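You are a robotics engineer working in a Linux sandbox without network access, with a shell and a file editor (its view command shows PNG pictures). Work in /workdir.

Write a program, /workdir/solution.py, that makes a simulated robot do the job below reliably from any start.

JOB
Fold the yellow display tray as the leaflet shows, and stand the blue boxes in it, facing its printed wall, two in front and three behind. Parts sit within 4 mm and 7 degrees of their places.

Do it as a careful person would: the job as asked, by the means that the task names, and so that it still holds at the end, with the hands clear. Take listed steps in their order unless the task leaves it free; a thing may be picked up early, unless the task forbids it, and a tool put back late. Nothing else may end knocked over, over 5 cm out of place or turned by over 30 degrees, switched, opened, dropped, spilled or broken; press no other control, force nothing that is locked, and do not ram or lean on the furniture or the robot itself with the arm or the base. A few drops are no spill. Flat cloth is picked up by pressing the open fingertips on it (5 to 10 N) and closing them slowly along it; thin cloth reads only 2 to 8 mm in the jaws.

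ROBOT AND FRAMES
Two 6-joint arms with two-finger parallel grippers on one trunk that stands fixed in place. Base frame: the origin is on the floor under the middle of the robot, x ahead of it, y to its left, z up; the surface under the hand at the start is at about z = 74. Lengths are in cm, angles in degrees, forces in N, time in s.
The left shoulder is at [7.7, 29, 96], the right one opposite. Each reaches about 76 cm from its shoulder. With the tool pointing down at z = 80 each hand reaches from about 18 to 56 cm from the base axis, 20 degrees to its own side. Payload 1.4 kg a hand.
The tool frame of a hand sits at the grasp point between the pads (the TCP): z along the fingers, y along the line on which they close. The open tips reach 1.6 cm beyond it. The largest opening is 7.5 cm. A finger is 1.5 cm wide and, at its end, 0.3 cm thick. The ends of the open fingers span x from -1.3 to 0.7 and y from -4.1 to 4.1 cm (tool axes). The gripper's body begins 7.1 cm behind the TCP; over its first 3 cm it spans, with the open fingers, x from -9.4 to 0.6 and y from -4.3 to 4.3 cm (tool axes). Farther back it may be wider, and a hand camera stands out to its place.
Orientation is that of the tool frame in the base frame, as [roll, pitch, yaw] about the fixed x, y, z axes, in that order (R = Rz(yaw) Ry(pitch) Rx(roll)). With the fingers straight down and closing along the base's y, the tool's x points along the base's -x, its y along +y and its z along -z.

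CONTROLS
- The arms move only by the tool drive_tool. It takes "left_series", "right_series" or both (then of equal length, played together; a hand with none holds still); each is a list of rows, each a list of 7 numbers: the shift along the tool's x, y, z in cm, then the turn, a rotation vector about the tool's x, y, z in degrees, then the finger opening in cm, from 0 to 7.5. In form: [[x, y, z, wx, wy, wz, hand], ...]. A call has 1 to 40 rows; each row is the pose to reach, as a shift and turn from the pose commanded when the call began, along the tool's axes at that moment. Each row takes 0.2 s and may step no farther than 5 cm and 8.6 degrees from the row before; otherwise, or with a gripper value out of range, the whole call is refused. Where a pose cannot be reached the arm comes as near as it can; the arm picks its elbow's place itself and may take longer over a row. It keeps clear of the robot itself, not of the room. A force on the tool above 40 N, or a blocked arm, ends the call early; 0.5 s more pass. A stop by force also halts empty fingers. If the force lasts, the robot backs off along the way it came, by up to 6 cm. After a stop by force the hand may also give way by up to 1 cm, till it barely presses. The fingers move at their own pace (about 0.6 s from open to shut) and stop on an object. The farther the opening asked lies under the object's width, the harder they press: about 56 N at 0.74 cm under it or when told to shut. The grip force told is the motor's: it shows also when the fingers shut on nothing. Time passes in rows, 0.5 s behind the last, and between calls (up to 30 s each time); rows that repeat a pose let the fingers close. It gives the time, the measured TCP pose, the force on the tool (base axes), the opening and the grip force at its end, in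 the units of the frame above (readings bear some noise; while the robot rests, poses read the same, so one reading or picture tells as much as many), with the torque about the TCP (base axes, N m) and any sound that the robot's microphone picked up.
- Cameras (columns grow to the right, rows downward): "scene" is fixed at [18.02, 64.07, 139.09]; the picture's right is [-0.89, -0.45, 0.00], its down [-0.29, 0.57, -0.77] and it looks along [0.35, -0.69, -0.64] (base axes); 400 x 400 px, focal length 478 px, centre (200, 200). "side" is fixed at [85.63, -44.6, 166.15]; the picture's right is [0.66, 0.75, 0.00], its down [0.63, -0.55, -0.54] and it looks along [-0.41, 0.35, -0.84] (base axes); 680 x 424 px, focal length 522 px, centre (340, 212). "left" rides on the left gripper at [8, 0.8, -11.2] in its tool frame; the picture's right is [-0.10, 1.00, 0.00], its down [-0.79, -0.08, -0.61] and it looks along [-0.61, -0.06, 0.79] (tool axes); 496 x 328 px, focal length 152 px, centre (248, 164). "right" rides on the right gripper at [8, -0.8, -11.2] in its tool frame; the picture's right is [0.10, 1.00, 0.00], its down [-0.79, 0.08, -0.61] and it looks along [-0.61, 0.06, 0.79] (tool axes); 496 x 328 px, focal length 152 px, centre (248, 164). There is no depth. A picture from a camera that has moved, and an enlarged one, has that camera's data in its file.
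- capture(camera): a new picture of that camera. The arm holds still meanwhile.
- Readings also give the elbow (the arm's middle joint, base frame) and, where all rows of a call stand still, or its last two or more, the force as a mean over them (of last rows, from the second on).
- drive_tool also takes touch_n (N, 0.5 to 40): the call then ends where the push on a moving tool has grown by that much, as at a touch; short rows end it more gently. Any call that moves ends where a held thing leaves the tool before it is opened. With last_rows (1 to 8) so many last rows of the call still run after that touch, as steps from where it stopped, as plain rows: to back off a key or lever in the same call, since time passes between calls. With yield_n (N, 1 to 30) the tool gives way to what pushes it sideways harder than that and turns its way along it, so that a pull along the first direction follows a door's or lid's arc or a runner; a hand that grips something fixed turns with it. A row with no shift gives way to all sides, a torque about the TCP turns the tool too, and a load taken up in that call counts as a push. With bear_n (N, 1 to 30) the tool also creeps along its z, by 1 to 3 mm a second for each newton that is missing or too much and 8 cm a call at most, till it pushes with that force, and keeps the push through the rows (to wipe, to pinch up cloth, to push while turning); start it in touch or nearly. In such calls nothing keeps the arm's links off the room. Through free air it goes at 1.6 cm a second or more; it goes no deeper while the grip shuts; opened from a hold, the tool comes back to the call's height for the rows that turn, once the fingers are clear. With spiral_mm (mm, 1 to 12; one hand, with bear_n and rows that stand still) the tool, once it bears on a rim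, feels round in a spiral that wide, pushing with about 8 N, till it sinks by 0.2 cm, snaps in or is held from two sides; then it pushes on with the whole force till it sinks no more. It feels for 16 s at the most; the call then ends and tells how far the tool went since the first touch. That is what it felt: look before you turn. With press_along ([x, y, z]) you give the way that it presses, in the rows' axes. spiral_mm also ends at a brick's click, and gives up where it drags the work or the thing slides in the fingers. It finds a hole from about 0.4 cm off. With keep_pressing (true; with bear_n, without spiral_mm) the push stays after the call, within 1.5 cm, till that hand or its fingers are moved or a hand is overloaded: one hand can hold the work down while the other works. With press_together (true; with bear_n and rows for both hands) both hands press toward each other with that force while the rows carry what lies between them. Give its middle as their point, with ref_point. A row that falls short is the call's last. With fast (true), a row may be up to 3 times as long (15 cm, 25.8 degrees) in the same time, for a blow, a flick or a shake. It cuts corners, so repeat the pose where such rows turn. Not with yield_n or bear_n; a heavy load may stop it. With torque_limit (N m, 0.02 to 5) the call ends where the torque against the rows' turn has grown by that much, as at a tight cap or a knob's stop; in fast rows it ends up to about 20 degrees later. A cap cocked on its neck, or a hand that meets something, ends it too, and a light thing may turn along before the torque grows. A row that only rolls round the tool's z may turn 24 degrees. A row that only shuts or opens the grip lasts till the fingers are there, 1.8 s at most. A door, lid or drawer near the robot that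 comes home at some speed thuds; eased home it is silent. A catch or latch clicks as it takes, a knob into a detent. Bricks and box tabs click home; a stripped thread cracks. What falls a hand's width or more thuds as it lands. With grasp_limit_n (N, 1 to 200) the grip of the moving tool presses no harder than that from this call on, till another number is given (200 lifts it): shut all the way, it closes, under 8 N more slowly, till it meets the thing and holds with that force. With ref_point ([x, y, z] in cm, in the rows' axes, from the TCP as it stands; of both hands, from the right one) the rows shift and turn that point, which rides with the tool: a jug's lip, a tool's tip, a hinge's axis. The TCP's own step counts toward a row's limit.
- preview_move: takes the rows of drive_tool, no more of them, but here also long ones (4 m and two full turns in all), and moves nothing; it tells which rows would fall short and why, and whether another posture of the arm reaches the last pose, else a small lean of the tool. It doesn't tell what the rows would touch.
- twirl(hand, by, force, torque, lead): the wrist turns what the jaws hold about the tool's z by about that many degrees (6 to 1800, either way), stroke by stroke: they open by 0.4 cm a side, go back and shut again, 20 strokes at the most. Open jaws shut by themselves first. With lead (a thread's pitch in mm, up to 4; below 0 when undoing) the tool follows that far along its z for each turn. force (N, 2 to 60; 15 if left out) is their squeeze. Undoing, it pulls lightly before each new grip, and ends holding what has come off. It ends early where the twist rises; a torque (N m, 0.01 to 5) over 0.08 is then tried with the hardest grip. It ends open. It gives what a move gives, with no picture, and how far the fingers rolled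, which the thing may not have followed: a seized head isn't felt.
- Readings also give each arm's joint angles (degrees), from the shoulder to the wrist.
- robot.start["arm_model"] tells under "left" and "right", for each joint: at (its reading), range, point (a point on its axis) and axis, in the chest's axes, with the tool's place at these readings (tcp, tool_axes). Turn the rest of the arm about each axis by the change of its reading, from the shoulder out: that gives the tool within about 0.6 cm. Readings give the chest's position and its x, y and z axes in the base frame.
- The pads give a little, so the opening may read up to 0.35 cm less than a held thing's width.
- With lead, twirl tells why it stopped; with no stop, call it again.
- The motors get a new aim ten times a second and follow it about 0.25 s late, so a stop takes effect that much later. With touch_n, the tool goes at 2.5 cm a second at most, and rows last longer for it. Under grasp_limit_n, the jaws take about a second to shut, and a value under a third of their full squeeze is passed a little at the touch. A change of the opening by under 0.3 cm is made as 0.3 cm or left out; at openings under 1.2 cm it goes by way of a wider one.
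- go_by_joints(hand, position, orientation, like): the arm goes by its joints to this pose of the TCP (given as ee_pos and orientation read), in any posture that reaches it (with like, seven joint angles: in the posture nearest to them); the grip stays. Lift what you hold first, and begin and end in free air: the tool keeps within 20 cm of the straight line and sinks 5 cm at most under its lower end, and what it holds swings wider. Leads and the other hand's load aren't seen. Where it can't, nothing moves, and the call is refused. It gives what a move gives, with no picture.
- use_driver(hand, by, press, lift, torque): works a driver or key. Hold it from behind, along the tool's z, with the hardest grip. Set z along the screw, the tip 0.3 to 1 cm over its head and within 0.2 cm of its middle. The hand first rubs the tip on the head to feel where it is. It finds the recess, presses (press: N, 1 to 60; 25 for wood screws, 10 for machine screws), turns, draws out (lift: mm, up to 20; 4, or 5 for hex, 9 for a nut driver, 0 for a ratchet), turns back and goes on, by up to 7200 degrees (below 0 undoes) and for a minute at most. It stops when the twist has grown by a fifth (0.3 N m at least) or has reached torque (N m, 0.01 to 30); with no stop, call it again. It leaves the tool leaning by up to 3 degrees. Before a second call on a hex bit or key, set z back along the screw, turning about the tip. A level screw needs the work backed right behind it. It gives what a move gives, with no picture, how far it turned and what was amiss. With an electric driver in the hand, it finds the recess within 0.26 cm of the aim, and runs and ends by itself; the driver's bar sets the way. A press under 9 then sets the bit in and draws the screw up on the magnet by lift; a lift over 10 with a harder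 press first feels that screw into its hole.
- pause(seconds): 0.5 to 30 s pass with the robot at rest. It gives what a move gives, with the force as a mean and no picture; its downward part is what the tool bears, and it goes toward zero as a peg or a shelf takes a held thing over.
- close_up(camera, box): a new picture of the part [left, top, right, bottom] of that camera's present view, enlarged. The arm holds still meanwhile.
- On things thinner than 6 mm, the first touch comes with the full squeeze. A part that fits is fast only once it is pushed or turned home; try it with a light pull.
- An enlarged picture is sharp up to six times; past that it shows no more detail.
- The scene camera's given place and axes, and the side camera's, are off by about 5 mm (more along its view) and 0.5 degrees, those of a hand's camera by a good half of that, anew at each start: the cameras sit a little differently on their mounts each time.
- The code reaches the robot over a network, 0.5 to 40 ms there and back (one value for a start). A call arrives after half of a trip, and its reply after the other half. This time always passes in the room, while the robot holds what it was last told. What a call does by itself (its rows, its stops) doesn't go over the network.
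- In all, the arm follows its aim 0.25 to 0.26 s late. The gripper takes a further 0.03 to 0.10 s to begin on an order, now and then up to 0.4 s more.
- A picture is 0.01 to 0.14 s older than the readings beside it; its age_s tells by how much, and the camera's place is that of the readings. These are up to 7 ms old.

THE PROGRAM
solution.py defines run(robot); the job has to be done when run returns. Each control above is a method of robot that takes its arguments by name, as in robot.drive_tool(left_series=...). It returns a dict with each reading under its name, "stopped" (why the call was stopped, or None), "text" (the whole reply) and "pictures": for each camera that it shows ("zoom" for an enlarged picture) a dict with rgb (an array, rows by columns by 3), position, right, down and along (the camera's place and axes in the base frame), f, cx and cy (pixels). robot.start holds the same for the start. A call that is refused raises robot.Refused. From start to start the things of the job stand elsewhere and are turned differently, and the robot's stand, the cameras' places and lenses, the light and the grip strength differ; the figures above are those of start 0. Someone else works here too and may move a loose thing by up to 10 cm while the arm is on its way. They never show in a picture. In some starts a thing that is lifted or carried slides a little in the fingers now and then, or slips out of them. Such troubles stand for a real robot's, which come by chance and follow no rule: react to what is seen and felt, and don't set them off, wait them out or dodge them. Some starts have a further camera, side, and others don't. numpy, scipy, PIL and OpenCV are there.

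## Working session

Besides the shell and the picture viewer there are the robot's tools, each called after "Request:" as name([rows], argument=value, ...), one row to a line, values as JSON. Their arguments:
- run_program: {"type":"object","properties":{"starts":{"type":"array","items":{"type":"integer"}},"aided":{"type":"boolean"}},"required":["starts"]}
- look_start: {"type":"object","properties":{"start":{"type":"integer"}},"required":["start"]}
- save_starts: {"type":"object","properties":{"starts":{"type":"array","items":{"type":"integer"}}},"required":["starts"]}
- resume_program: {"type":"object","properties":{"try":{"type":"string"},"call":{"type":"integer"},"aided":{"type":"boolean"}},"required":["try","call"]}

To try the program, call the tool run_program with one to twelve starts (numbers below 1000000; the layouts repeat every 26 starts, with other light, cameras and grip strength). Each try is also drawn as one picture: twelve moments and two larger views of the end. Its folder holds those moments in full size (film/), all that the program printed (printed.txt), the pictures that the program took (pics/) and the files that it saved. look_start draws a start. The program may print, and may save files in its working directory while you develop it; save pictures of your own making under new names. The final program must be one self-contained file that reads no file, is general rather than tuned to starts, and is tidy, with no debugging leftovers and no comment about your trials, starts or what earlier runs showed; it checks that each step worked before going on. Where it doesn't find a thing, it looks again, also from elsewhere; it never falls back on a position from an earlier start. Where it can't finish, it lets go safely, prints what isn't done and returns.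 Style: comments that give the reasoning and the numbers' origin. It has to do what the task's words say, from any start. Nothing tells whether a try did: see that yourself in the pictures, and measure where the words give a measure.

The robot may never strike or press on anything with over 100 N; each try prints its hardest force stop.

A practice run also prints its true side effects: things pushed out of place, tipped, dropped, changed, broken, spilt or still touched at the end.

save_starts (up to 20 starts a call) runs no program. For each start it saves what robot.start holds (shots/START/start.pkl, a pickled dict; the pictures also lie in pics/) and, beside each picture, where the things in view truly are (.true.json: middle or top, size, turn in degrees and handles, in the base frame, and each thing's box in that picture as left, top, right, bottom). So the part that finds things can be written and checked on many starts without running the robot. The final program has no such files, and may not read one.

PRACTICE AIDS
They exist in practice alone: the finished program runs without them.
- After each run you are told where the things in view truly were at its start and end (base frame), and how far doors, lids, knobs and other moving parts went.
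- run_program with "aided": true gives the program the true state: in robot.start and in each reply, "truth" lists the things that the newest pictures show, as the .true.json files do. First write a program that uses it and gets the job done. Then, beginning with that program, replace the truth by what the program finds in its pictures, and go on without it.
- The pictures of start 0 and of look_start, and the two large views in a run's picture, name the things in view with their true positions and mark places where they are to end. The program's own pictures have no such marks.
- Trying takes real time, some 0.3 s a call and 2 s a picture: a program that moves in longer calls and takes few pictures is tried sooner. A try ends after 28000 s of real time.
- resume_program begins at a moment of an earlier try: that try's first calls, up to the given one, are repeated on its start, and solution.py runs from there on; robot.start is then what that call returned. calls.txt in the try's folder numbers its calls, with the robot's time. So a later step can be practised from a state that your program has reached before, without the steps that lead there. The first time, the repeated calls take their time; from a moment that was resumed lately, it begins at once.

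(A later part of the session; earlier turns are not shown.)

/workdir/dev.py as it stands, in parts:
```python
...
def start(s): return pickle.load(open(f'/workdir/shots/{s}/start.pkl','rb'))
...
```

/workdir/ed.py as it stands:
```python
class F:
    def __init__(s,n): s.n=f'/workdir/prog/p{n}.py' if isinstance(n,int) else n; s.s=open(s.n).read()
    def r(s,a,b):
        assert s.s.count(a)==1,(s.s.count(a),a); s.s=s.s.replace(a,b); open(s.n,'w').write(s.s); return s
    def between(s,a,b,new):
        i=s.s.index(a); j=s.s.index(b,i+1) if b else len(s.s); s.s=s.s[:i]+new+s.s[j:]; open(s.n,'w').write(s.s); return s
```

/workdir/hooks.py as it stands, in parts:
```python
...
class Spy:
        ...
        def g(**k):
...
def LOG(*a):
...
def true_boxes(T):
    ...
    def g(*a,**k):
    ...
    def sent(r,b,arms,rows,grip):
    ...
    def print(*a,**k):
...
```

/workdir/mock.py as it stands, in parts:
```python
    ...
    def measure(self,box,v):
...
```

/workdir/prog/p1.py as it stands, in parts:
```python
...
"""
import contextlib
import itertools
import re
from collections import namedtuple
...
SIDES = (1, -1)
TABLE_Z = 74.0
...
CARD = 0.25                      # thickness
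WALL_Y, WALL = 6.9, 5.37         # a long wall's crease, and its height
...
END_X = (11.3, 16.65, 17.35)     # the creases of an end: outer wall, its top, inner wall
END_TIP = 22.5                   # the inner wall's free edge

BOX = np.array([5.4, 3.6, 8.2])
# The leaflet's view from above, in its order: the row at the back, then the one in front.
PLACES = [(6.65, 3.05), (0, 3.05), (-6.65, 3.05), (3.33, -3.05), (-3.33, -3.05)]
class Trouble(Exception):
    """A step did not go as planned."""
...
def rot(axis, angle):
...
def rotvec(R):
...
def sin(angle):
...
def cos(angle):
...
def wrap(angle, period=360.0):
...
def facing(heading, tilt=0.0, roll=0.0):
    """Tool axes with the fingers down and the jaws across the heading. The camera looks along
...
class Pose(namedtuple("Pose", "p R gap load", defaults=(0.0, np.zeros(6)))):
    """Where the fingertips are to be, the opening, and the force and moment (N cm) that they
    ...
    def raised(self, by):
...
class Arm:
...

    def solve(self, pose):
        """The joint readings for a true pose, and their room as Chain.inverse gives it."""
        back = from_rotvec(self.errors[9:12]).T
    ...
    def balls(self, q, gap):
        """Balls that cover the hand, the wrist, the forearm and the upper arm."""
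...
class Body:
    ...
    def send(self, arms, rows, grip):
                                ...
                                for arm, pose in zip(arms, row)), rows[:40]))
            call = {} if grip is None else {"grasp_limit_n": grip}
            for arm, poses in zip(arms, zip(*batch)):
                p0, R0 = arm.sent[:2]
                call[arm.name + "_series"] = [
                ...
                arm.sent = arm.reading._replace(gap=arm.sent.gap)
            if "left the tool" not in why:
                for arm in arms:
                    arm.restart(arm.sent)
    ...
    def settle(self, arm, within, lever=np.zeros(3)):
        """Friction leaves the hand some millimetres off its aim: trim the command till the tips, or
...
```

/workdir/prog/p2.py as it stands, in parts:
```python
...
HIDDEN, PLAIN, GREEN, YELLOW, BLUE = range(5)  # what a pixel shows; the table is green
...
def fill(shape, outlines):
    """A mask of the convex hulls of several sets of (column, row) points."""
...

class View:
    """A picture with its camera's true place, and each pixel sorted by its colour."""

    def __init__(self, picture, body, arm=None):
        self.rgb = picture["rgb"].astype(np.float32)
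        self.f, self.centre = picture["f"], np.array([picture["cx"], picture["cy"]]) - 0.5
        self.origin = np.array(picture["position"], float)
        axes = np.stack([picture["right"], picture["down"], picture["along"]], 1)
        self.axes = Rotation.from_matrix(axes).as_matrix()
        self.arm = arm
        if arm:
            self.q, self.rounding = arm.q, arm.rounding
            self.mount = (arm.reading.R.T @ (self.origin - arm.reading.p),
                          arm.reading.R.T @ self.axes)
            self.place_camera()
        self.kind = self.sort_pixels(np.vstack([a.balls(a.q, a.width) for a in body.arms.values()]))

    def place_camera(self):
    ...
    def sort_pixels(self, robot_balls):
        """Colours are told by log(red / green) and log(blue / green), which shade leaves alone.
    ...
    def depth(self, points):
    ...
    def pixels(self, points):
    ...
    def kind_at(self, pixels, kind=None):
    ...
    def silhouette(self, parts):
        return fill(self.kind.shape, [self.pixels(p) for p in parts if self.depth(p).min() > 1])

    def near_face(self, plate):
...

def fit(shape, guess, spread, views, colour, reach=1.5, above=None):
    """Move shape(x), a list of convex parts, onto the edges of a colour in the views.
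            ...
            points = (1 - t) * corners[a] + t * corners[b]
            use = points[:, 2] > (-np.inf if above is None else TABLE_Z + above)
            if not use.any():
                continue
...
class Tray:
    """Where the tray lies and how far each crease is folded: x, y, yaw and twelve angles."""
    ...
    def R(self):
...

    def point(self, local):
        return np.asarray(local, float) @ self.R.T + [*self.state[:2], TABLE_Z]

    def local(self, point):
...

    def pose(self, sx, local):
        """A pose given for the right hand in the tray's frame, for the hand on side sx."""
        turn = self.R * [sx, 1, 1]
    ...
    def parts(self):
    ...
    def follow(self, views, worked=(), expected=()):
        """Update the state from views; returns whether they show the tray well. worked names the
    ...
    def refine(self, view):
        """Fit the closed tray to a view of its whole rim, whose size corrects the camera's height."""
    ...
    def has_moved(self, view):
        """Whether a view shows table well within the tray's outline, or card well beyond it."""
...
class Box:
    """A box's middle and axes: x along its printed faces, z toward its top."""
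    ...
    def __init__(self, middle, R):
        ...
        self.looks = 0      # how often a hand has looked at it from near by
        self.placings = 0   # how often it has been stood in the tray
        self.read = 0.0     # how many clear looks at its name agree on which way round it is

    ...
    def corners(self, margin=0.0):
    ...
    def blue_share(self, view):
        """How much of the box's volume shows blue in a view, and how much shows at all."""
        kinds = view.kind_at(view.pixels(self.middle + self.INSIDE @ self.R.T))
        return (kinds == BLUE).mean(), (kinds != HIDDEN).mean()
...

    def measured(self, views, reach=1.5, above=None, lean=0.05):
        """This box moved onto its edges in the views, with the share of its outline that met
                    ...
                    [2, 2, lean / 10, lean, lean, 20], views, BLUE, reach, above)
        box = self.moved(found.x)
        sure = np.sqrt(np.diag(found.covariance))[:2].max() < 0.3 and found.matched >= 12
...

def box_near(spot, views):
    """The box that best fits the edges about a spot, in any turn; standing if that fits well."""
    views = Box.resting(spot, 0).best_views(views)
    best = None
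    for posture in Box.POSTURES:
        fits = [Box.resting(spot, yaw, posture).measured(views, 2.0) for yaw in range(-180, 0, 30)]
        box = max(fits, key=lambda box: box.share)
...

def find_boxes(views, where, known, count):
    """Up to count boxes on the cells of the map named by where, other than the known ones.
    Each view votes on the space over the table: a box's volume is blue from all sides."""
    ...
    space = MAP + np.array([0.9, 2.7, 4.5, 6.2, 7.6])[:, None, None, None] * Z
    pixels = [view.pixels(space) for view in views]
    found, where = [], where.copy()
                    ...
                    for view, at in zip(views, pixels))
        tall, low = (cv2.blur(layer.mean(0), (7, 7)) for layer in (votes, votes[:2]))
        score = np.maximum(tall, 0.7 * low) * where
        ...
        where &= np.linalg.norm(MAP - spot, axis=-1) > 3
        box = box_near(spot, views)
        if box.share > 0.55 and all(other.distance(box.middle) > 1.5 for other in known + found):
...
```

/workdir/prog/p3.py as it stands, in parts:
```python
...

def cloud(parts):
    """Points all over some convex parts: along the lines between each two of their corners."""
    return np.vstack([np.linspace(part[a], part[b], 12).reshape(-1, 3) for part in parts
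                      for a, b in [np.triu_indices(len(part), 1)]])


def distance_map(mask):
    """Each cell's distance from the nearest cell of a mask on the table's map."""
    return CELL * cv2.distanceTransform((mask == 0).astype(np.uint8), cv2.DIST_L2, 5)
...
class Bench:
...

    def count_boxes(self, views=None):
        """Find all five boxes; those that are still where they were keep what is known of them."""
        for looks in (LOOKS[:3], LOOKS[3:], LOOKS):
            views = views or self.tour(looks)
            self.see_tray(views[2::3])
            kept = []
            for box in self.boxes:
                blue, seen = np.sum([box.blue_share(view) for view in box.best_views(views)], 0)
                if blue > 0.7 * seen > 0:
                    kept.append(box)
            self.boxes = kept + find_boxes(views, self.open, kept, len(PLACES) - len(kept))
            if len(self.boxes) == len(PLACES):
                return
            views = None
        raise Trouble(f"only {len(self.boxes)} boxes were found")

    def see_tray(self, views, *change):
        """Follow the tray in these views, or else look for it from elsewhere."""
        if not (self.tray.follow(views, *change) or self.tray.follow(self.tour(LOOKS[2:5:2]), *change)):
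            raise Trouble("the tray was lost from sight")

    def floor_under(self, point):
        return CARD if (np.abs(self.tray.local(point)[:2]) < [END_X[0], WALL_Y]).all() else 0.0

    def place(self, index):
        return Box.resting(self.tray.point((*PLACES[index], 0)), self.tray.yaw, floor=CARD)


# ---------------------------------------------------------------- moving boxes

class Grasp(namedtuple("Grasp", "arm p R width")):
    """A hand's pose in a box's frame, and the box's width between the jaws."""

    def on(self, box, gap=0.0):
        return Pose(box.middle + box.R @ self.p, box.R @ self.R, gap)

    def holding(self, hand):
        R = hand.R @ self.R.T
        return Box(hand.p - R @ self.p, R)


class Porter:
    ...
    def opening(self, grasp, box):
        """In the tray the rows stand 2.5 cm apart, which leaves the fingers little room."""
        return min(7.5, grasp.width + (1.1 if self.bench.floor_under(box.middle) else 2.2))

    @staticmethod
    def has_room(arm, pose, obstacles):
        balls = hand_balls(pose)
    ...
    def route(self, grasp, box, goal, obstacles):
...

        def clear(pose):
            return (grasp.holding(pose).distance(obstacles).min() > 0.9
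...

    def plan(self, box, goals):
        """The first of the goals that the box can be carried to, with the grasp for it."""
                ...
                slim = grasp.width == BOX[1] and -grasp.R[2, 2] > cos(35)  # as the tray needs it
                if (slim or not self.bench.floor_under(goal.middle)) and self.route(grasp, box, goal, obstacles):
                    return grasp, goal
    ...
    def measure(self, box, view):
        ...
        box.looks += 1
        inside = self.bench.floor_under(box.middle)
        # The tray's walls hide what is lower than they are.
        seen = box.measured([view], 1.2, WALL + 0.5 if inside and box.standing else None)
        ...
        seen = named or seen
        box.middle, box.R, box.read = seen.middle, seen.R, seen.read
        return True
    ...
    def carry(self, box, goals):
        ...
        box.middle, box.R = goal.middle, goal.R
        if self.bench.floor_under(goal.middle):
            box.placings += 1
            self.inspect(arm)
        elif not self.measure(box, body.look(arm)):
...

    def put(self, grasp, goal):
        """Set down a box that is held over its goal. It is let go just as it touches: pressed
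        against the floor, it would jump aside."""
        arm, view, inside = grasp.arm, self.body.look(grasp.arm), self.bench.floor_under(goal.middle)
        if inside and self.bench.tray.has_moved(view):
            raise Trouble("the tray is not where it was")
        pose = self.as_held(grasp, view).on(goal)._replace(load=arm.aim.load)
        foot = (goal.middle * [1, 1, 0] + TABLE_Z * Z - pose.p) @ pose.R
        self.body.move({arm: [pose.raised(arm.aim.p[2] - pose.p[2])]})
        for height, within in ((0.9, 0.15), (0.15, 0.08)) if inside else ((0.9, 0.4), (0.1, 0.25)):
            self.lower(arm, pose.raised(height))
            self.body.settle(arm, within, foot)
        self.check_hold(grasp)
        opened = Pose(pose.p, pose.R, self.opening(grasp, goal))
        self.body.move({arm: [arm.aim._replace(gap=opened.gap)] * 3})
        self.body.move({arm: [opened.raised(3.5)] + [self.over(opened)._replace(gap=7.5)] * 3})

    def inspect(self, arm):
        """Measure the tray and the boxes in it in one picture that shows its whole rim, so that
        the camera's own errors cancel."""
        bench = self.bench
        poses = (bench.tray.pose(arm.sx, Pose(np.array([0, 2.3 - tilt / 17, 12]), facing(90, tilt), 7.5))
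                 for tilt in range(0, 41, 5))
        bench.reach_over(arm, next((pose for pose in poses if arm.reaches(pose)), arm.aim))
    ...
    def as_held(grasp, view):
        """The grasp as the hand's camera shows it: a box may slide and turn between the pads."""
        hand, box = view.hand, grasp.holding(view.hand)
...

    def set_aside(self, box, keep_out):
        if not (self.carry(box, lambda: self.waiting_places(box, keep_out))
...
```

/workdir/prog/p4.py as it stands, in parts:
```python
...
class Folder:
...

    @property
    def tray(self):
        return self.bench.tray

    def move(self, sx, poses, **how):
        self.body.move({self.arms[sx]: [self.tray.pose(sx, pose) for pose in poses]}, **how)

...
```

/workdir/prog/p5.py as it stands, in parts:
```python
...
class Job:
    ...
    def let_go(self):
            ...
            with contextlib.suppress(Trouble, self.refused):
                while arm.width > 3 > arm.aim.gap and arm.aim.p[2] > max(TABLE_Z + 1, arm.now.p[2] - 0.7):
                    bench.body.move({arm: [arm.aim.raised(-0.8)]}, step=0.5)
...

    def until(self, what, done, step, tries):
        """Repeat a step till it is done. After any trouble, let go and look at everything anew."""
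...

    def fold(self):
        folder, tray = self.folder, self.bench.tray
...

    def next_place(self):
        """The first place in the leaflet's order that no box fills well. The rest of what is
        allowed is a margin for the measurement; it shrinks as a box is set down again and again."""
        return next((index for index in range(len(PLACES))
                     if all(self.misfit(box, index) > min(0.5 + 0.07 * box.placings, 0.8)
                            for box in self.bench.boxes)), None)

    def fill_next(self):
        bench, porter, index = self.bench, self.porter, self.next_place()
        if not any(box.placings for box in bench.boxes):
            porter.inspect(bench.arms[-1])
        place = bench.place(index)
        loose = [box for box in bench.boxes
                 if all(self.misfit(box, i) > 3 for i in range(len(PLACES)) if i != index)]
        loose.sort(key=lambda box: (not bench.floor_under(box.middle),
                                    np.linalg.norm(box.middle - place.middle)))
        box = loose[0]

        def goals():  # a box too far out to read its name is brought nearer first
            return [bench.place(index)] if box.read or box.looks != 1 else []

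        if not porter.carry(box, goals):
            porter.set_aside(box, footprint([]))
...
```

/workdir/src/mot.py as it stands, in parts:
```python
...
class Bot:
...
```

View /workdir/pics/m.png

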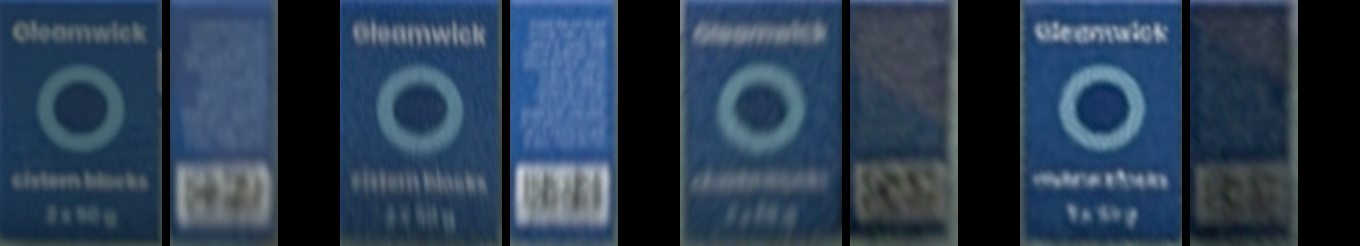

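```bash
cd /workdir; export OMP_NUM_THREADS=1 OPENBLAS_NUM_THREADS=1; rm -rf prog_old; cp -r prog prog_old; cat > /tmp/e.py <<'E'
import sys; sys.path.insert(0,'/workdir')
from ed import F
# ---- p1
F(1).r('''            call = {} if grip is None else {"grasp_limit_n": grip}
''','''            call = {} if grip is None else {"grasp_limit_n": grip}
            with_box = any(arm.holds_box for arm in arms)
''').r('''            if "left the tool" not in why:
''','''            if with_box or "left the tool" not in why:
''').r('''    def solve(self, pose):
''','''    @property
    def holds_box(self):
        return self.width > self.sent.gap + 3

    def solve(self, pose):
''')
# ---- p2
f=F(2)
f.r('''class View:
''','''def cloud(parts):
    """Points all over some convex parts: along the lines between each two of their corners."""
    return np.vstack([np.linspace(part[a], part[b], 12).reshape(-1, 3) for part in parts
                      for a, b in [np.triu_indices(len(part), 1)]])


class View:
''').r('''        self.arm = arm
        if arm:
            self.q, self.rounding = arm.q, arm.rounding
            self.mount = (arm.reading.R.T @ (self.origin - arm.reading.p),
                          arm.reading.R.T @ self.axes)
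            self.place_camera()
''','''        self.arm, self.q, self.rounding = arm, arm.q, arm.rounding
        self.mount = (arm.reading.R.T @ (picture["position"] - arm.reading.p),
                      arm.reading.R.T @ Rotation.from_matrix(axes).as_matrix())
        self.tray = None  # the closed tray, where its walls may hide boxes
        self.place_camera()
''').r('''        self.origin = np.array(picture["position"], float)
''','').r('''        self.axes = Rotation.from_matrix(axes).as_matrix()
''','').r("def __init__(self, picture, body, arm=None):","def __init__(self, picture, body, arm):").r('"""A picture with its camera','"""A hand\'s picture with its camera')
f.r('''        return fill(self.kind.shape, [self.pixels(p) for p in parts if self.depth(p).min() > 1])
''','''        cut = [cloud([p]) for p in parts if self.depth(p).min() <= 1]  # these reach past the lens
        ahead = [p[self.depth(p) > 1] for p in parts + cut]
        return fill(self.kind.shape, [self.pixels(p) for p in ahead if len(p)])

    def without(self, parts):
        """This view with some convex parts blotted out."""
        view = copy.copy(self)
        view.kind = np.where(self.silhouette(parts), HIDDEN, self.kind)
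        return view

    def shows(self, points):
        """Which points are not behind a wall of the closed tray."""
        if not self.tray:
            return np.ones(points.shape[:-1], bool)
        sight = self.origin - points
        to_rim = sight * np.clip((TABLE_Z + RIM - points[..., 2:]) / sight[..., 2:], 0, 1)
        inside = [self.tray.covers(points + share * to_rim) for share in np.linspace(0, 1, 5)]
        return np.all(inside, 0) | ~np.any(inside, 0)

    def kind_of(self, points):
        return np.where(self.shows(points), self.kind_at(self.pixels(points)), HIDDEN)
''')
f.r('''            use = points[:, 2] > (-np.inf if above is None else TABLE_Z + above)
''','''            use = (points[:, 2] > TABLE_Z + above) & (colour == YELLOW or view.shows(points))
''').r("def fit(shape, guess, spread, views, colour, reach=1.5, above=None):","def fit(shape, guess, spread, views, colour, reach=1.5, above=-np.inf):")
f.r('''    def pose(self, sx, local):
''','''    def covers(self, points):
        """Whether points lie over its floor."""
        return (np.abs(self.local(points)[..., :2]) < [END_X[0], WALL_Y]).all(-1)

    def pose(self, sx, local):
''').r('''    def point(self, local):
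''','''    @property
    def closed(self):
        return self.locked[3:].all()

    def point(self, local):
''')
f.r("        kinds = view.kind_at(view.pixels(self.middle + self.INSIDE @ self.R.T))","        kinds = view.kind_of(self.middle + self.INSIDE @ self.R.T)")
f.between('    def measured(self, views','        box = self.moved(found.x)','''    def measured(self, views, reach=1.5, above=-np.inf):
        """This box moved onto its edges in the views, with the share of its outline that met
        one. It stays level on what it rests on."""
        found = fit(lambda x: [self.moved(x).corners()], np.zeros(6),
                    [2, 2, 0.005, 0.05, 0.05, 20], views, BLUE, reach, above)
''')
f.r('''        self.placings = 0   # how often it has been stood in the tray
''','''        self.leeway = 0.4   # the share of the tolerance by which it may stay off its place
''')
f.r('''

def box_near(spot, views):''','''
    def by_print(self, view):
        """This fallen box with its top at the right end. By rectified pictures, a face has its ring
        0.5 cm above the middle, and a narrow side its bar code 2.4 cm below."""
        up, turn = np.round(self.R[2]), np.arange(0, 360, 10)[:, None]
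        height, radius = (0.5, 1.2) if up[1] else (-2.4, 0.8)
        mark = up * BOX / 2 + radius * (cos(turn) * Z + sin(turn) * np.cross(up, Z))
        here, there = self.whiteness(view, np.stack([mark + height * Z, mark - height * Z])).mean(1)
        return Box(self.middle, self.R if here > there else self.R @ rot(up, 180))


def box_near(spot, floor, views):''').r("Box.resting(spot, yaw, posture).measured(views, 2.0) for","Box.resting(spot, yaw, posture, floor).measured(views, 2.0)\n                for")
f.r("def find_boxes(views, where, known, count):","def find_boxes(views, where, tray, known):").r('''Up to count boxes on the cells of the map named by where, other than the known ones.''','''The boxes other than the known ones, on the cells of the map named by where.''')
f.between("    pixels = [view.pixels(space) for view in views]","        tall, low =",'''    found, where, count = [], where.copy(), len(PLACES) - len(known)
    for _ in range(count + 4):
        taken = [box.corners(0.4) for box in known + found]
        votes = sum(worth[view.without(taken).kind_of(space)] for view in views)
''').r("box = box_near(spot, views)","box = box_near(spot, CARD * tray.covers(spot), views)")
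F(1).r("import contextlib\n","import contextlib\nimport copy\n").r('''END_TIP = 22.5                   # the inner wall's free edge
''','''END_TIP = 22.5                   # the inner wall's free edge
RIM = WALL + CARD                # the closed tray's height
''')
# ---- p3
f=F(3)
f.between("def cloud(parts):","def distance_map","")
f.between("    def count_boxes(self","    def place(self, index)",'''    def count_boxes(self, views=None):
        """Find all five boxes; those that are still where they were keep what is known of them."""
        for looks in (LOOKS[:3], LOOKS[3:], LOOKS):
            views = views or self.tour(looks)
            self.see_tray(views[2::3])
            if self.tray.closed:
                views += [self.look_into_tray(self.arms[sx]) for sx in (-1, 1)]
                for view in views:
                    view.tray = self.tray
            kept = [box for box in self.boxes if box.is_in(views)]
            self.boxes = kept + find_boxes(views, self.open, self.tray, kept)
            if len(self.boxes) == len(PLACES):
                return
            views = None
        raise Trouble(f"only {len(self.boxes)} boxes were found")

    @property
    def packed(self):
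        return [box for box in self.boxes if self.tray.covers(box.middle)]

    def see_tray(self, views, *change, whole_rim=False):
        """Follow the tray in these views, or else look for it from elsewhere. The boxes in it
        hide some of it, and go where it goes."""
        tray, before, boxes = self.tray, Tray(self.tray.state), self.packed
        hidden = [box.corners(0.5) for box in boxes]
        if not tray.follow([view.without(hidden) for view in views], *change):
            if not tray.follow([view.without(hidden) for view in self.tour(LOOKS[2:5:2])], *change):
                raise Trouble("the tray was lost from sight")
        if whole_rim:
            views[0].origin = views[0].origin - tray.refine(views[0].without(hidden)) * Z
        for box in boxes:
            box.middle, box.R = tray.point(before.local(box.middle)), tray.R @ before.R.T @ box.R

    def look_into_tray(self, arm):
        """A view of the closed tray's whole rim. The boxes are measured against that, so that
        the camera's own errors cancel."""
        poses = (self.tray.pose(arm.sx, Pose(np.array([0, 2.3 - tilt / 17, 12]), facing(90, tilt), 7.5))
                 for tilt in range(0, 41, 5))
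        self.reach_over(arm, next((pose for pose in poses if arm.reaches(pose)), arm.aim))
        view = self.body.look(arm)
        self.see_tray([view], whole_rim=True)
        return view

''')
f.r("(1.1 if self.bench.floor_under(box.middle) else 2.2)","(1.1 if self.bench.tray.covers(box.middle) else 2.2)")
f.between("        def clear(pose):","    def plan(self, box, goals)",'''        def clear(pose, margin):
            held = grasp.holding(pose)
            return (held.distance(obstacles).min() > margin and held.corners()[:, 2].min() > TABLE_Z + 0.5
                    and self.has_room(arm, pose, obstacles))

        # A box can slide down by 2.8 cm before it leaves the fingers: keep that far from everything
        # where the arm can. Go no higher, as a box that slips out low stays upright.
        for margin in (0.5 if np.abs(goal.corners() - box.corners()).max() < 1.5 else 2.8, 1.4):
            lifts = margin + 0.3 + np.array([0, RIM, CARD + BOX[2]])
            least = [next((lift for lift in lifts if clear(pose.raised(lift), margin)), lifts[-1])
                     for pose in level]
            way = [pose.raised(max(least[max(0, i - 1):i + 2])) for i, pose in enumerate(level)]
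            if all(clear(pose, margin) for pose in way):
                return way
        return None

''')
f.r("if (slim or not self.bench.floor_under(goal.middle)) and","if (slim or not self.bench.tray.covers(goal.middle)) and")
f.between("        inside = self.bench.floor_under(box.middle)\n        # The tray's walls","        box.middle, box.R, box.read",'''        view.tray = self.bench.tray if self.bench.tray.closed else None
        # In the tray a box's glossy sides mirror the yellow card, so only its upper edges count.
        seen = box.measured([view], 1.2, RIM + 0.3 if box in self.bench.packed and box.standing else -1)
        named = (seen if seen.share > 0.4 else box).by_name(view) if box.standing else None
        if not named and seen.share < 0.55:
            return False
        seen = named or (seen if box.standing else seen.by_print(view))
''')
f.r('''        if self.bench.floor_under(goal.middle):
            box.placings += 1
''','''        if box in self.bench.packed:
            box.leeway += 0.1
''')
f.between("    def put(self, grasp, goal)","    @staticmethod\n    def check_hold",'''    def put(self, grasp, goal):
        """Set down a box that is held over its goal. It is let go just before it touches: pressed
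        against the floor, it would jump aside."""
        arm, view, inside = grasp.arm, self.body.look(grasp.arm), self.bench.tray.covers(goal.middle)
        if inside and self.bench.tray.has_moved(view):
            raise Trouble("the tray is not where it was")
        pose = self.as_held(grasp, view).on(goal)._replace(load=arm.aim.load)
        foot = (goal.middle * [1, 1, 0] + TABLE_Z * Z - pose.p) @ pose.R
        top = arm.aim.p[2] - pose.p[2]
        for height, within in ((top - 0.4, 0.3), (0.9, 0.15), (0.25, 0.08))[top < 1.5:]:
            self.lower(arm, pose.raised(height))
            self.body.settle(arm, within if inside else 3 * within, foot)
        self.check_hold(grasp)
        opened = Pose(pose.p, pose.R, self.opening(grasp, goal))
        self.body.move({arm: [arm.aim._replace(gap=opened.gap)] * 3})
        self.body.move({arm: [opened.raised(3.5)] + [self.over(opened)._replace(gap=7.5)] * 3})

    def inspect(self, arm):
        view = self.bench.look_into_tray(arm)
        if not all([self.measure(box, view) for box in self.bench.packed]):
            raise Trouble("a box in the tray is not where it was")

''')
f.between("        \"\"\"The grasp as the hand's camera shows it","    def set_aside",'''        """The grasp as the name on the box's top shows it. The camera sees the top aslant, so
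        that a box that has slid down seems to have moved ahead. Up to 0.3 cm of such a shift is
        taken as the grasp's own error, the rest as a slide."""
        hand, box = view.hand, grasp.holding(view.hand)
        names = (box.moved(np.r_[-slide * Z, 0, 0, 0]).by_name(view) for slide in (0, 0.7, 1.4, 2.1))
        named = next(filter(None, names), None) if box.standing else None
        if not named:
            return grasp
        ahead, sight = np.cross(hand.R[:, 1], -Z), named.middle + BOX[2] / 2 * Z - view.origin
        slope = sight @ ahead / sight[2]
        shift = (named.middle - box.middle) @ (ahead - slope * Z)
        error = np.clip(shift, -0.6, 0.3) * (shift < 0.6)
        middle = box.middle + error * ahead - max(shift - error, 0) / slope * Z
        return grasp._replace(p=box.R.T @ (hand.p - middle))

''')
F(2).r('''    def measured(self, views,''','''    def is_in(self, views):
        blue, seen = np.sum([self.blue_share(view) for view in self.best_views(views)], 0)
        return blue > 0.7 * seen > 0

    def measured(self, views,''')
# ---- p5
f=F(5)
f.r("while arm.width > 3 > arm.aim.gap and arm","while arm.holds_box and arm")
f.between("    def until(self","    def fold(self)",'''    def look_anew(self):
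        self.bench.count_boxes()
        for sx in SIDES:
            if not self.bench.tray.locked[Tray.ENDS[sx][0]]:
                self.folder.look(sx)
        if self.bench.tray.closed:
            self.porter.inspect(self.bench.arms[1])

    def until(self, what, done, step, tries):
        """Repeat a step till it is done. After any trouble, let go and look at everything anew."""
        why, unsure = "it did not hold", False
        for left in range(tries, -1, -1):
            try:
                if unsure:
                    self.look_anew()
                    unsure = False
                if done():
                    return
                if left:
                    step()
            except (Trouble, self.refused) as trouble:
                why, unsure = str(trouble), True
                print(f"{what}: {why}; looking again")
                self.let_go()
        raise Trouble(f"{what} and all after it: {why}")

''')
f.between("    def next_place(self)","        def goals():",'''    def next_place(self):
        """The first place in the leaflet's order that no box fills well. The rest of what is
        allowed is a margin for the measurement. It shrinks as a box is set down again and again,
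        and once a box has passed, so that noise does not call it back."""
        for index in range(len(PLACES)):
            box = min(self.bench.boxes, key=lambda box: self.misfit(box, index))
            if self.misfit(box, index) > min(box.leeway, 0.8):
                return index
            box.leeway = 0.8
        return None

    def fill_next(self):
        bench, porter, index = self.bench, self.porter, self.next_place()
        if not bench.packed:
            porter.inspect(bench.arms[1])
        place = bench.place(index)
        loose = [box for box in bench.boxes
                 if all(self.misfit(box, i) > 3 for i in range(len(PLACES)) if i != index)]
        box = min(loose, key=lambda box: (box not in bench.packed,
                                          np.linalg.norm(box.middle - place.middle)))

''')
E
python3 /tmp/e.py && grep -n "floor_under\|placings\|lean=" prog/*.py hooks.py; grep -n "locked" prog/p4.py; cat mock.py | head -60
```

```text
hooks.py:119:        if not r or VERBOSE or p.bench.floor_under(box.middle): LOG(f'   v{view.id} measure',r,f'{loc[:2]} {wrap(box.yaw-tr.yaw):.1f}',f'r{box.read:.1f}',s)
354:                held = end + ears + list(Tray.WALLS.values()) * int(self.tray.locked.any())
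355:                self.tray.state[held], self.tray.locked[held] = 89.2, True  # the walls lean a little
375:        """The tabs that have clicked since the last end was locked; an end has two."""
376:        locked = sum(self.tray.locked[Tray.ENDS[sx][0]] for sx in SIDES)
377:        return self.body.heard.count("click") - 2 * locked
"""kinematic dry run of the whole job: python3 mock.py 0 1 2 [-v]"""
import t,sys,time
from t import *
from dev import start
VERB='-v' in sys.argv
def dry(s,S=None):
    r=Fake(); r.start=start(s); r.Refused=KeyError; J=Job(r); b=J.bench; log=[]; worst={'stand':(99,),'room':(99,)}; cur=['']; rows_n=[0]
    def send(self,arms,rows,grip):
        rows_n[0]+=len(rows)+2.5
        for row in rows:
            for a,p in zip(arms,row):
                worst['stand']=min(worst['stand'],(round(off_stand(p),1),cur[0])); 
                if p.p[2]<83: worst['room']=min(worst['room'],(round(a.chain.inverse(p.p,p.R)[1],1),cur[0]))
        for a,p in zip(arms,rows[-1]): a.q=a.aim_q; a.sent=p; a.rounding=0.; a.width=max(p.gap,{12:6.2,15:.25}.get(grip,.25 if a.width==.25 else 0))
    Body.send=send; Body.settle=lambda *a:None; Body.look=lambda s,a:None; Tray.follow=lambda *a:True; Tray.refine=Tray.has_moved=lambda *a:False; t.find_boxes=lambda *a:[]
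    def measure(self,box,v):
        box.looks+=1
        if min(-a.aim.R[2,2] for a in b.arms.values())>cos(35): box.read=1
        return True
    Porter.measure=measure; Porter.as_held=staticmethod(lambda g,v:g); Porter.check_hold=staticmethod(lambda g:None); Bench.count_boxes=lambda *a:None
    def survey(self):
        V=[View(p,b.body) for n,p in r.start['pictures'].items()]
        T=truth(s); tr=[x for x in T if x['name']=='yellow display tray'][0]; self.tray=Tray([*tr['centre'][:2],tr['yaw']])
        self.boxes=[Box.resting(x['centre'],x['yaw']) for x in T if x['name'].startswith('cis')]
        for x in self.boxes: x.read=1.*(x.middle[0]<62)
        o=(sum(v.kind_at(v.pixels(MAP))==GREEN for v in V)>=1)|footprint(self.tray.parts())
        o=cv2.morphologyEx(o.astype(np.uint8),cv2.MORPH_OPEN,np.ones((3,3),np.uint8))
        self.open=cv2.morphologyEx(o,cv2.MORPH_CLOSE,np.ones((25,25),np.uint8))>0
        self.park(*self.arms.values())
        if S: S(J)
    Bench.survey=survey
    def wrap_(name,effect):
        f=ORIG.setdefault(name,getattr(Folder,name))
        def g(self,*a):
            cur[0]=name+str(a); x=f(self,*a); effect(b.tray.state,*a); return x
        setattr(Folder,name,g)
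    def sl(st): st[:3]=HOME+DRIFT; log.append('SLIDE')
    def fl(st,sx): st[Tray.ENDS[sx][2]]=25
    def wl(st,sy):
        i=Tray.WALLS[sy]; st[i]={0:12,12:33,33:70,70:89}[round(st[i])]
        if st[i]==89: st[[Tray.EARS[sx,sy] for sx in SIDES]]=-35
    def er(st,sx,sy): st[Tray.EARS[sx,sy]]=84
    def ce(st,sx):
        if st[Tray.ENDS[sx][0]]<80: st[Tray.ENDS[sx]]=90,75,105; b.body.heard+='click click'
        else: log.append('END')
    for n,e in dict(slide_home=sl,bend_flap=fl,raise_wall=wl,turn_ear=er,close_end=ce).items(): wrap_(n,e)
    car=ORIG.setdefault('car',Porter.carry)
    def carry(self,box,goals):
        cur[0]='carry'; a=box.middle.copy(); x=car(self,box,goals)
        if x:
            arm=min(b.arms.values(),key=lambda m:np.linalg.norm(m.aim.p-box.middle))
            log.append(f'{arm.name[0]}{np.degrees(np.arccos(min(1,-arm.aim.R[2,2]))):.0f}({a[0]:.0f},{a[1]:.0f})>'+('T' if b.floor_under(box.middle) else f'({box.middle[0]:.0f},{box.middle[1]:.0f})')+('' if box.standing else 'L'))
        return x
    Porter.carry=carry; t.print=lambda *a:log.append('!'+cur[0]+' '+str(a[0]).split(': ')[-1][:40])
    t0=time.time()
    try: J.run()
    except Trouble as e: log.append('FAIL '+str(e))
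    out=[x for i,x in enumerate(log) if x not in log[max(0,i-1):i]]
    print(s,f'{time.time()-t0:.0f}s {rows_n[0]*.2:.0f}s',*[f'{k} {v[0]} {v[1]}' for k,v in worst.items() if v[0]<1.5],'|',*out,flush=True)
ORIG={}; DRIFT=np.zeros(3)
```

```bash
cd /workdir; export OMP_NUM_THREADS=1 OPENBLAS_NUM_THREADS=1; cat > /tmp/e.py <<'E'
import sys; sys.path.insert(0,'/workdir')
from ed import F
f=F(3)
f.r('''        that a box that has slid down seems to have moved ahead. Up to 0.3 cm of such a shift is
''','''        that a box that has slid down seems to have moved back. Up to 0.3 cm of such a shift is
''').between("        ahead, sight = np.cross","        return grasp._replace(p=box.R.T @ (hand.p - middle))",'''        back, sight = np.cross(Z, hand.R[:, 1]), named.middle + BOX[2] / 2 * Z - view.origin
        slope = sight @ back / sight[2]
        shift = (named.middle - box.middle) @ (back - slope * Z)
        error = np.clip(shift, -0.6, 0.3) * (shift < 0.6)
        middle = box.middle + error * back - max(shift - error, 0) / slope * Z
''')
F(2).between("    def refine(self, view):","    def has_moved",'''    def refine(self, view):
        """Fit the closed tray to a view of its whole rim. Its size tells by how much the camera's
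        height is overrated, which is returned."""
        x = fit(lambda x: [p + x[3] * Z for p in Tray(np.r_[x[:3], self.state[3:]]).parts()],
                np.r_[self.state[:3], 0], [1, 1, 3, 0.3], [view], YELLOW, 0.8).x
        self.state[:3] = x[:3]
        return x[3]

''')
F('hooks.py').r("p.bench.floor_under(box.middle)","box in p.bench.packed").r("if VERBOSE or e>2 or np.abs(r.p-g.p).max()>.3 or np.abs(r.R-g.R).max()>.01: LOG(f'   v{v.id} held',g.arm.name,f'w{g.width} t{np.degrees(np.arccos(-g.R[2,2])):.0f}',r.p-g.p,rotvec(r.R@g.R.T),s)","if VERBOSE or e>3 or np.abs(r.p-g.p).max()>.31: LOG(f'   v{v.id} held',g.arm.name,f'w{g.width} t{np.degrees(np.arccos(-g.R[2,2])):.0f}',r.p-g.p,s)")
F('mock.py').r("b.floor_under(box.middle)","box in b.packed").r("V=[View(p,b.body) for n,p in r.start['pictures'].items()]","V=[fixed(p,b.body) for n,p in r.start['pictures'].items()]").r("def dry(",'''def fixed(p,body):
    v=View.__new__(View); v.rgb=p['rgb'].astype(np.float32); v.f=p['f']; v.centre=np.array([p['cx'],p['cy']])-.5; v.origin=np.array(p['position'],float); v.axes=np.stack([p['right'],p['down'],p['along']],1); v.tray=None
    v.kind=v.sort_pixels(np.vstack([a.balls(a.q,a.width) for a in body.arms.values()])); return v
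def dry(''').r("Tray.refine=Tray.has_moved=lambda *a:False;","Bench.see_tray=Tray.has_moved=lambda *a,**k:False;")
F('t.py').r("vars(v).update(d);","vars(v).update(d); v.tray=None; v.id=len(V);")
E
python3 /tmp/e.py; cat > t15.py <<'E'
from t import *
from t7 import full_truth
def state_before(r,n):
    S=pickle.load(open(rdir(r)+'/states.pkl','rb')); return loadjob(r,max(k for k in S if isinstance(k,int) and 0<k<=n))
if __name__=='__main__':
  for r in ('075_start3','075_start6','075_start10','075_start12'):
    V,F,TR=loadrun(r); out=[]
    for v in V:
        last=[x for x in TR if x[0]<v.n][-1][3]; nm='right' if v.arm==1 else 'left'
        if last[nm+'_grip_force']>4 and last[nm+'_grip_width']>3:
            tr=state_before(r,v.n).bench.tray
            if tr.closed and tr.covers(v.hand.p):
                def sc(tr):
                    mask, shown = v.silhouette(tr.parts()), v.kind != HIDDEN
                    near, far = (cv2.dilate(mask, np.ones((size, size))) for size in (9, 25))
                    within = v.kind[shown & (cv2.erode(mask, np.ones((9, 9))) > 0)]; beyond = v.kind[shown & (near < far)]
                    return max((within==GREEN).mean()/.012,(beyond==YELLOW).mean()/.07)
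                out.append(f'{v.n}:{sc(tr):.1f}/'+f'{min(sc(Tray(tr.state+np.r_[d,np.zeros(13)])) for d in ([1.3,0],[-1.3,0],[0,1.3],[0,-1.3])):.1f}')
    print(r,*out)
E
python3 t15.py; python3 lg.py 075_start10 b | cut -c1-130 | tail -32
```

```text
075_start3 386:0.0/3.0 406:0.1/3.7 430:0.1/2.8 453:0.1/3.0 475:0.0/2.4 500:0.1/3.5 523:0.1/2.6 545:0.1/2.2 569:0.2/2.0 592:0.0/2.3 609:0.0/2.7 626:0.0/2.5 644:0.0/2.7 660:0.0/3.5 682:0.0/2.9 699:0.0/3.2 717:0.1/2.3
075_start6 440:0.0/0.0 474:0.0/0.0 510:0.0/0.0 542:0.0/0.1 581:0.0/0.1
075_start10 543:0.0/3.8 569:0.0/0.0 594:0.0/1.7 614:0.0/1.0 652:0.0/0.3 684:0.6/4.7 712:0.1/0.1 739:0.4/4.3 769:0.0/0.0 804:0.2/3.8 862:0.8/0.8
075_start12 378:0.0/3.0 400:0.0/2.6 426:0.0/3.8 448:0.0/3.9 471:0.0/4.0 500:0.0/0.0 528:0.0/0.0 552:6.3/0.1 620:0.0/3.4 646:0.0/3.6 671:0.0/4.1 708:0.0/3.9 796:0.0/4.2 821:0.0/3.4 844:0.0/3.5
760 carry [40.9 -1.4 4.3 y-90 r14.6]
762 v150 m [0.2 2.99] -0.7 r15.6 true [0.22 2.96] -0.3
785 v152 FAIL (38.0 -1.3 -88.9) | d [-0.6 -0.1 0.1]
785 true (38.6 -1.2 -89.0) W 89 89 E - 90 - 90 R 90 89 90 L 90 88 91
795 v152 m [-6.29 2.96] -0.7 r8.4 true [-6.37 3. ] -0.3
795 v152 m [6.75 2.89] -0.8 r13.7 true [6.83 3.01] -0.3
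795 v152 m [3.29 -3.1 ] -0.9 r6.9 true [3.29 -3.11] -0.3
795 v152 m [0.21 3.01] -0.4 r16.6 true [0.13 3.06] -0.3
795 v152 m [-3.44 -3.12] -0.1 r7.1 true [-3.51 -3.16] -0.3
795 carry [40.8 5.2 4.3 y-90 r8.4]
797 v157 m [-6.3 3.14] -0.4 r8.4 true [-6.37 3. ] -0.3
804 v158 held left w3.6 t1 [0.01 0. -0.98] [0. 0.21 -0. ] err [0.15 0.12 0.98] true tilt 0
821 settle 0.08 7 [-0.05 -0.05 0.85] -> [0.11 0.61 0.29]
825 v159 FAIL (37.9 -1.2 -89.0) | d [-0.7 0. -0. ]
825 true (38.6 -1.2 -89.0) W 89 89 E - 90 - 90 R 90 89 90 L 90 88 91
835 v159 m [-7.31 2.96] 7.9 r9.3 true [-7.39 3.02] 8.8
835 v159 m [6.71 2.83] 0.7 r14.7 true [6.81 2.93] 1.8
835 v159 m [3.28 -3.12] -0.6 r7.9 true [3.29 -3.1 ] -0.2
835 v159 m [1.08 2.35] -2.8 r17.5 true [1.1 2.45] -2.2
835 v159 m [-3.43 -3.24] -1.1 r8.0 true [-3.52 -3.26] -1.2
835 carry [40.3 -2.2 4.3 y-92 r17.5]
835 carry [40.3 -2.2 4.3 y-92 r17.5]
837 v164 m [1.05 2.54] -3.4 r17.6 true [1.1 2.45] -2.2
852 carry [26.0 -2.4 4.1 y-96 r17.6]
862 v168 held right w3.6 t1 [0.56 -0. 0.44] [-0. -9.07 0. ] err [-0.67 -0.05 -0.37] true tilt 0
875 PRINT a box is not in the jaws; looking again
918 v186 FAIL (38.1 -1.3 -89.2) | d [-0.5 -0. -0.2]
918 true (38.6 -1.3 -89.0) W 90 90 E - 90 90 90 R - 89 90 L 90 88 91
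966 v208 FAIL (38.2 -1.4 -89.1) | d [-0.4 -0.1 -0.1]
966 true (38.6 -1.3 -89.0) W 90 90 E - 90 90 90 R - 89 90 L 90 88 91
976 PRINT Not done: only 2 boxes were found
977 END cpu 71
```

```bash
cd /workdir; export OMP_NUM_THREADS=1 OPENBLAS_NUM_THREADS=1; cat > t16.py <<'E'
from t15 import *
def overheads(r):
    V,F,TR=loadrun(r); out=[]
    for f in F:
        v=V[f['views'][0]]
        if f['locked'][3:].all() and len(f['views'])==1 and abs(Tray(f['state']).local(v.hand.p)[0])<2: out.append(v)
    return V,out
def set_true(b,v,noise=0.3):
    b.boxes=[x.moved(np.r_[np.random.randn(2)*noise,0,0,0,np.random.randn()*2]) for x in true_box(v,b.tray)]
    for x in b.boxes: x.middle[2]=TABLE_Z+4.1+CARD*b.tray.covers(x.middle); x.read=3
if __name__=='__main__':
  for r in sys.argv[1:]:
    V,O=overheads(r); E={1:[],-1:[]}; fails=[]
    for v in O:
        J=state_before(r,v.n); b=J.bench; set_true(b,v); b.tour=lambda *a:fails.append(v.id) or [v]
        try: b.see_tray([v],whole_rim=True)
        except Trouble: continue
        for x in b.packed:
            if not J.porter.measure(x,v): fails.append(('m',v.id)); continue
            l=b.tray.local(x.middle); t=min(true_boxes(v.truth),key=lambda t:np.linalg.norm(t[0]-l)); E[v.arm].append([*(l-t[0])[:2],wrap(x.yaw-b.tray.yaw-t[1])])
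    print(r,'fails',fails,*[f'| {k} n{len(e)} {np.mean(e,0)} sd {np.std(e,0)}' for k,e in E.items() if e])
E
python3 t16.py 075_start3 075_start6 075_start10 075_start12 074_start0
cat > /tmp/a.py <<'E'
import sys; sys.path.insert(0,'/workdir')
from t16 import *
r='075_start10'; V,O=overheads(r)
print([(v.id,v.n) for v in V[168:178]], [v.id for v in O])
print([(p.round(1),round(y),t) for p,y,t in true_boxes(V[171].truth)])
for known in (5,0):
    J=state_before(r,875); b=J.bench; set_true(b,V[171],0.1); b.boxes=b.boxes[:known]; k=[0]
    def tour(l): k[0]+=1; return [V[i] for i in range(169,175)]
    b.tour=tour; b.look_into_tray=lambda a:V[171 if a.sx==1 else 174]; t0=time.time()
    try: b.count_boxes()
    except Trouble as e: print(e)
    print(known,k,round(time.time()-t0),[(b.tray.local(x.middle).round(1),round(wrap(x.yaw-b.tray.yaw)),round(x.share,2)) for x in b.boxes])
E
python3 /tmp/a.py
```

```text
075_start3 fails [] | 1 n17 [-0.1  -0.07 -0.45] sd [0.03 0.03 0.52]
075_start6 fails []
075_start10 fails [] | 1 n13 [-0.02 -0.1   0.01] sd [0.09 0.06 0.34] | -1 n21 [-0.01 -0.05 -0.38] sd [0.07 0.05 0.5 ]
075_start12 fails [] | 1 n19 [-0.08 -0.08 -0.64] sd [0.06 0.03 0.51] | -1 n8 [-0.06 -0.05 -0.32] sd [0.06 0.04 0.51]
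074_start0 fails [('m', 21), ('m', 29), 30, ('m', 32), ('m', 32), ('m', 38), ('m', 38), 39, ('m', 45)] | 1 n10 [-0.52 -0.08 -0.36] sd [1.52 0.11 1.7 ] | -1 n3 [-0.03  0.01  0.17] sd [0.03 0.02 0.45]
[(168, 862), (169, 881), (170, 883), (171, 885), (172, 888), (173, 890), (174, 892), (175, 895), (176, 897), (177, 899)] [106, 109, 112, 115, 118, 124, 131, 138, 145, 152, 159]
[(array([6.8, 2.9, 4.4]), 2, 0), (array([1.3, 3.3, 4.4]), -2, 0), (array([-3.5, -3.2,  4.4]), -1, 0), (array([ 3.3, -3.1,  4.4]), 0, 0), (array([-7.4,  3. ,  4.4]), 9, 0)]
only 3 boxes were found
5 [3] 16 [(array([-7.4,  2.9,  4.3]), 6, np.float64(0.62)), (array([-3.4, -3.4,  4.3]), 1, np.float64(0.62)), (array([6.6, 3. , 4.3]), -1, np.float64(0.62))]
only 3 boxes were found
0 [3] 15 [(array([-7.4,  2.9,  4.3]), 6, np.float64(0.62)), (array([-3.4, -3.4,  4.3]), 1, np.float64(0.62)), (array([6.6, 3. , 4.3]), -1, np.float64(0.62))]
```

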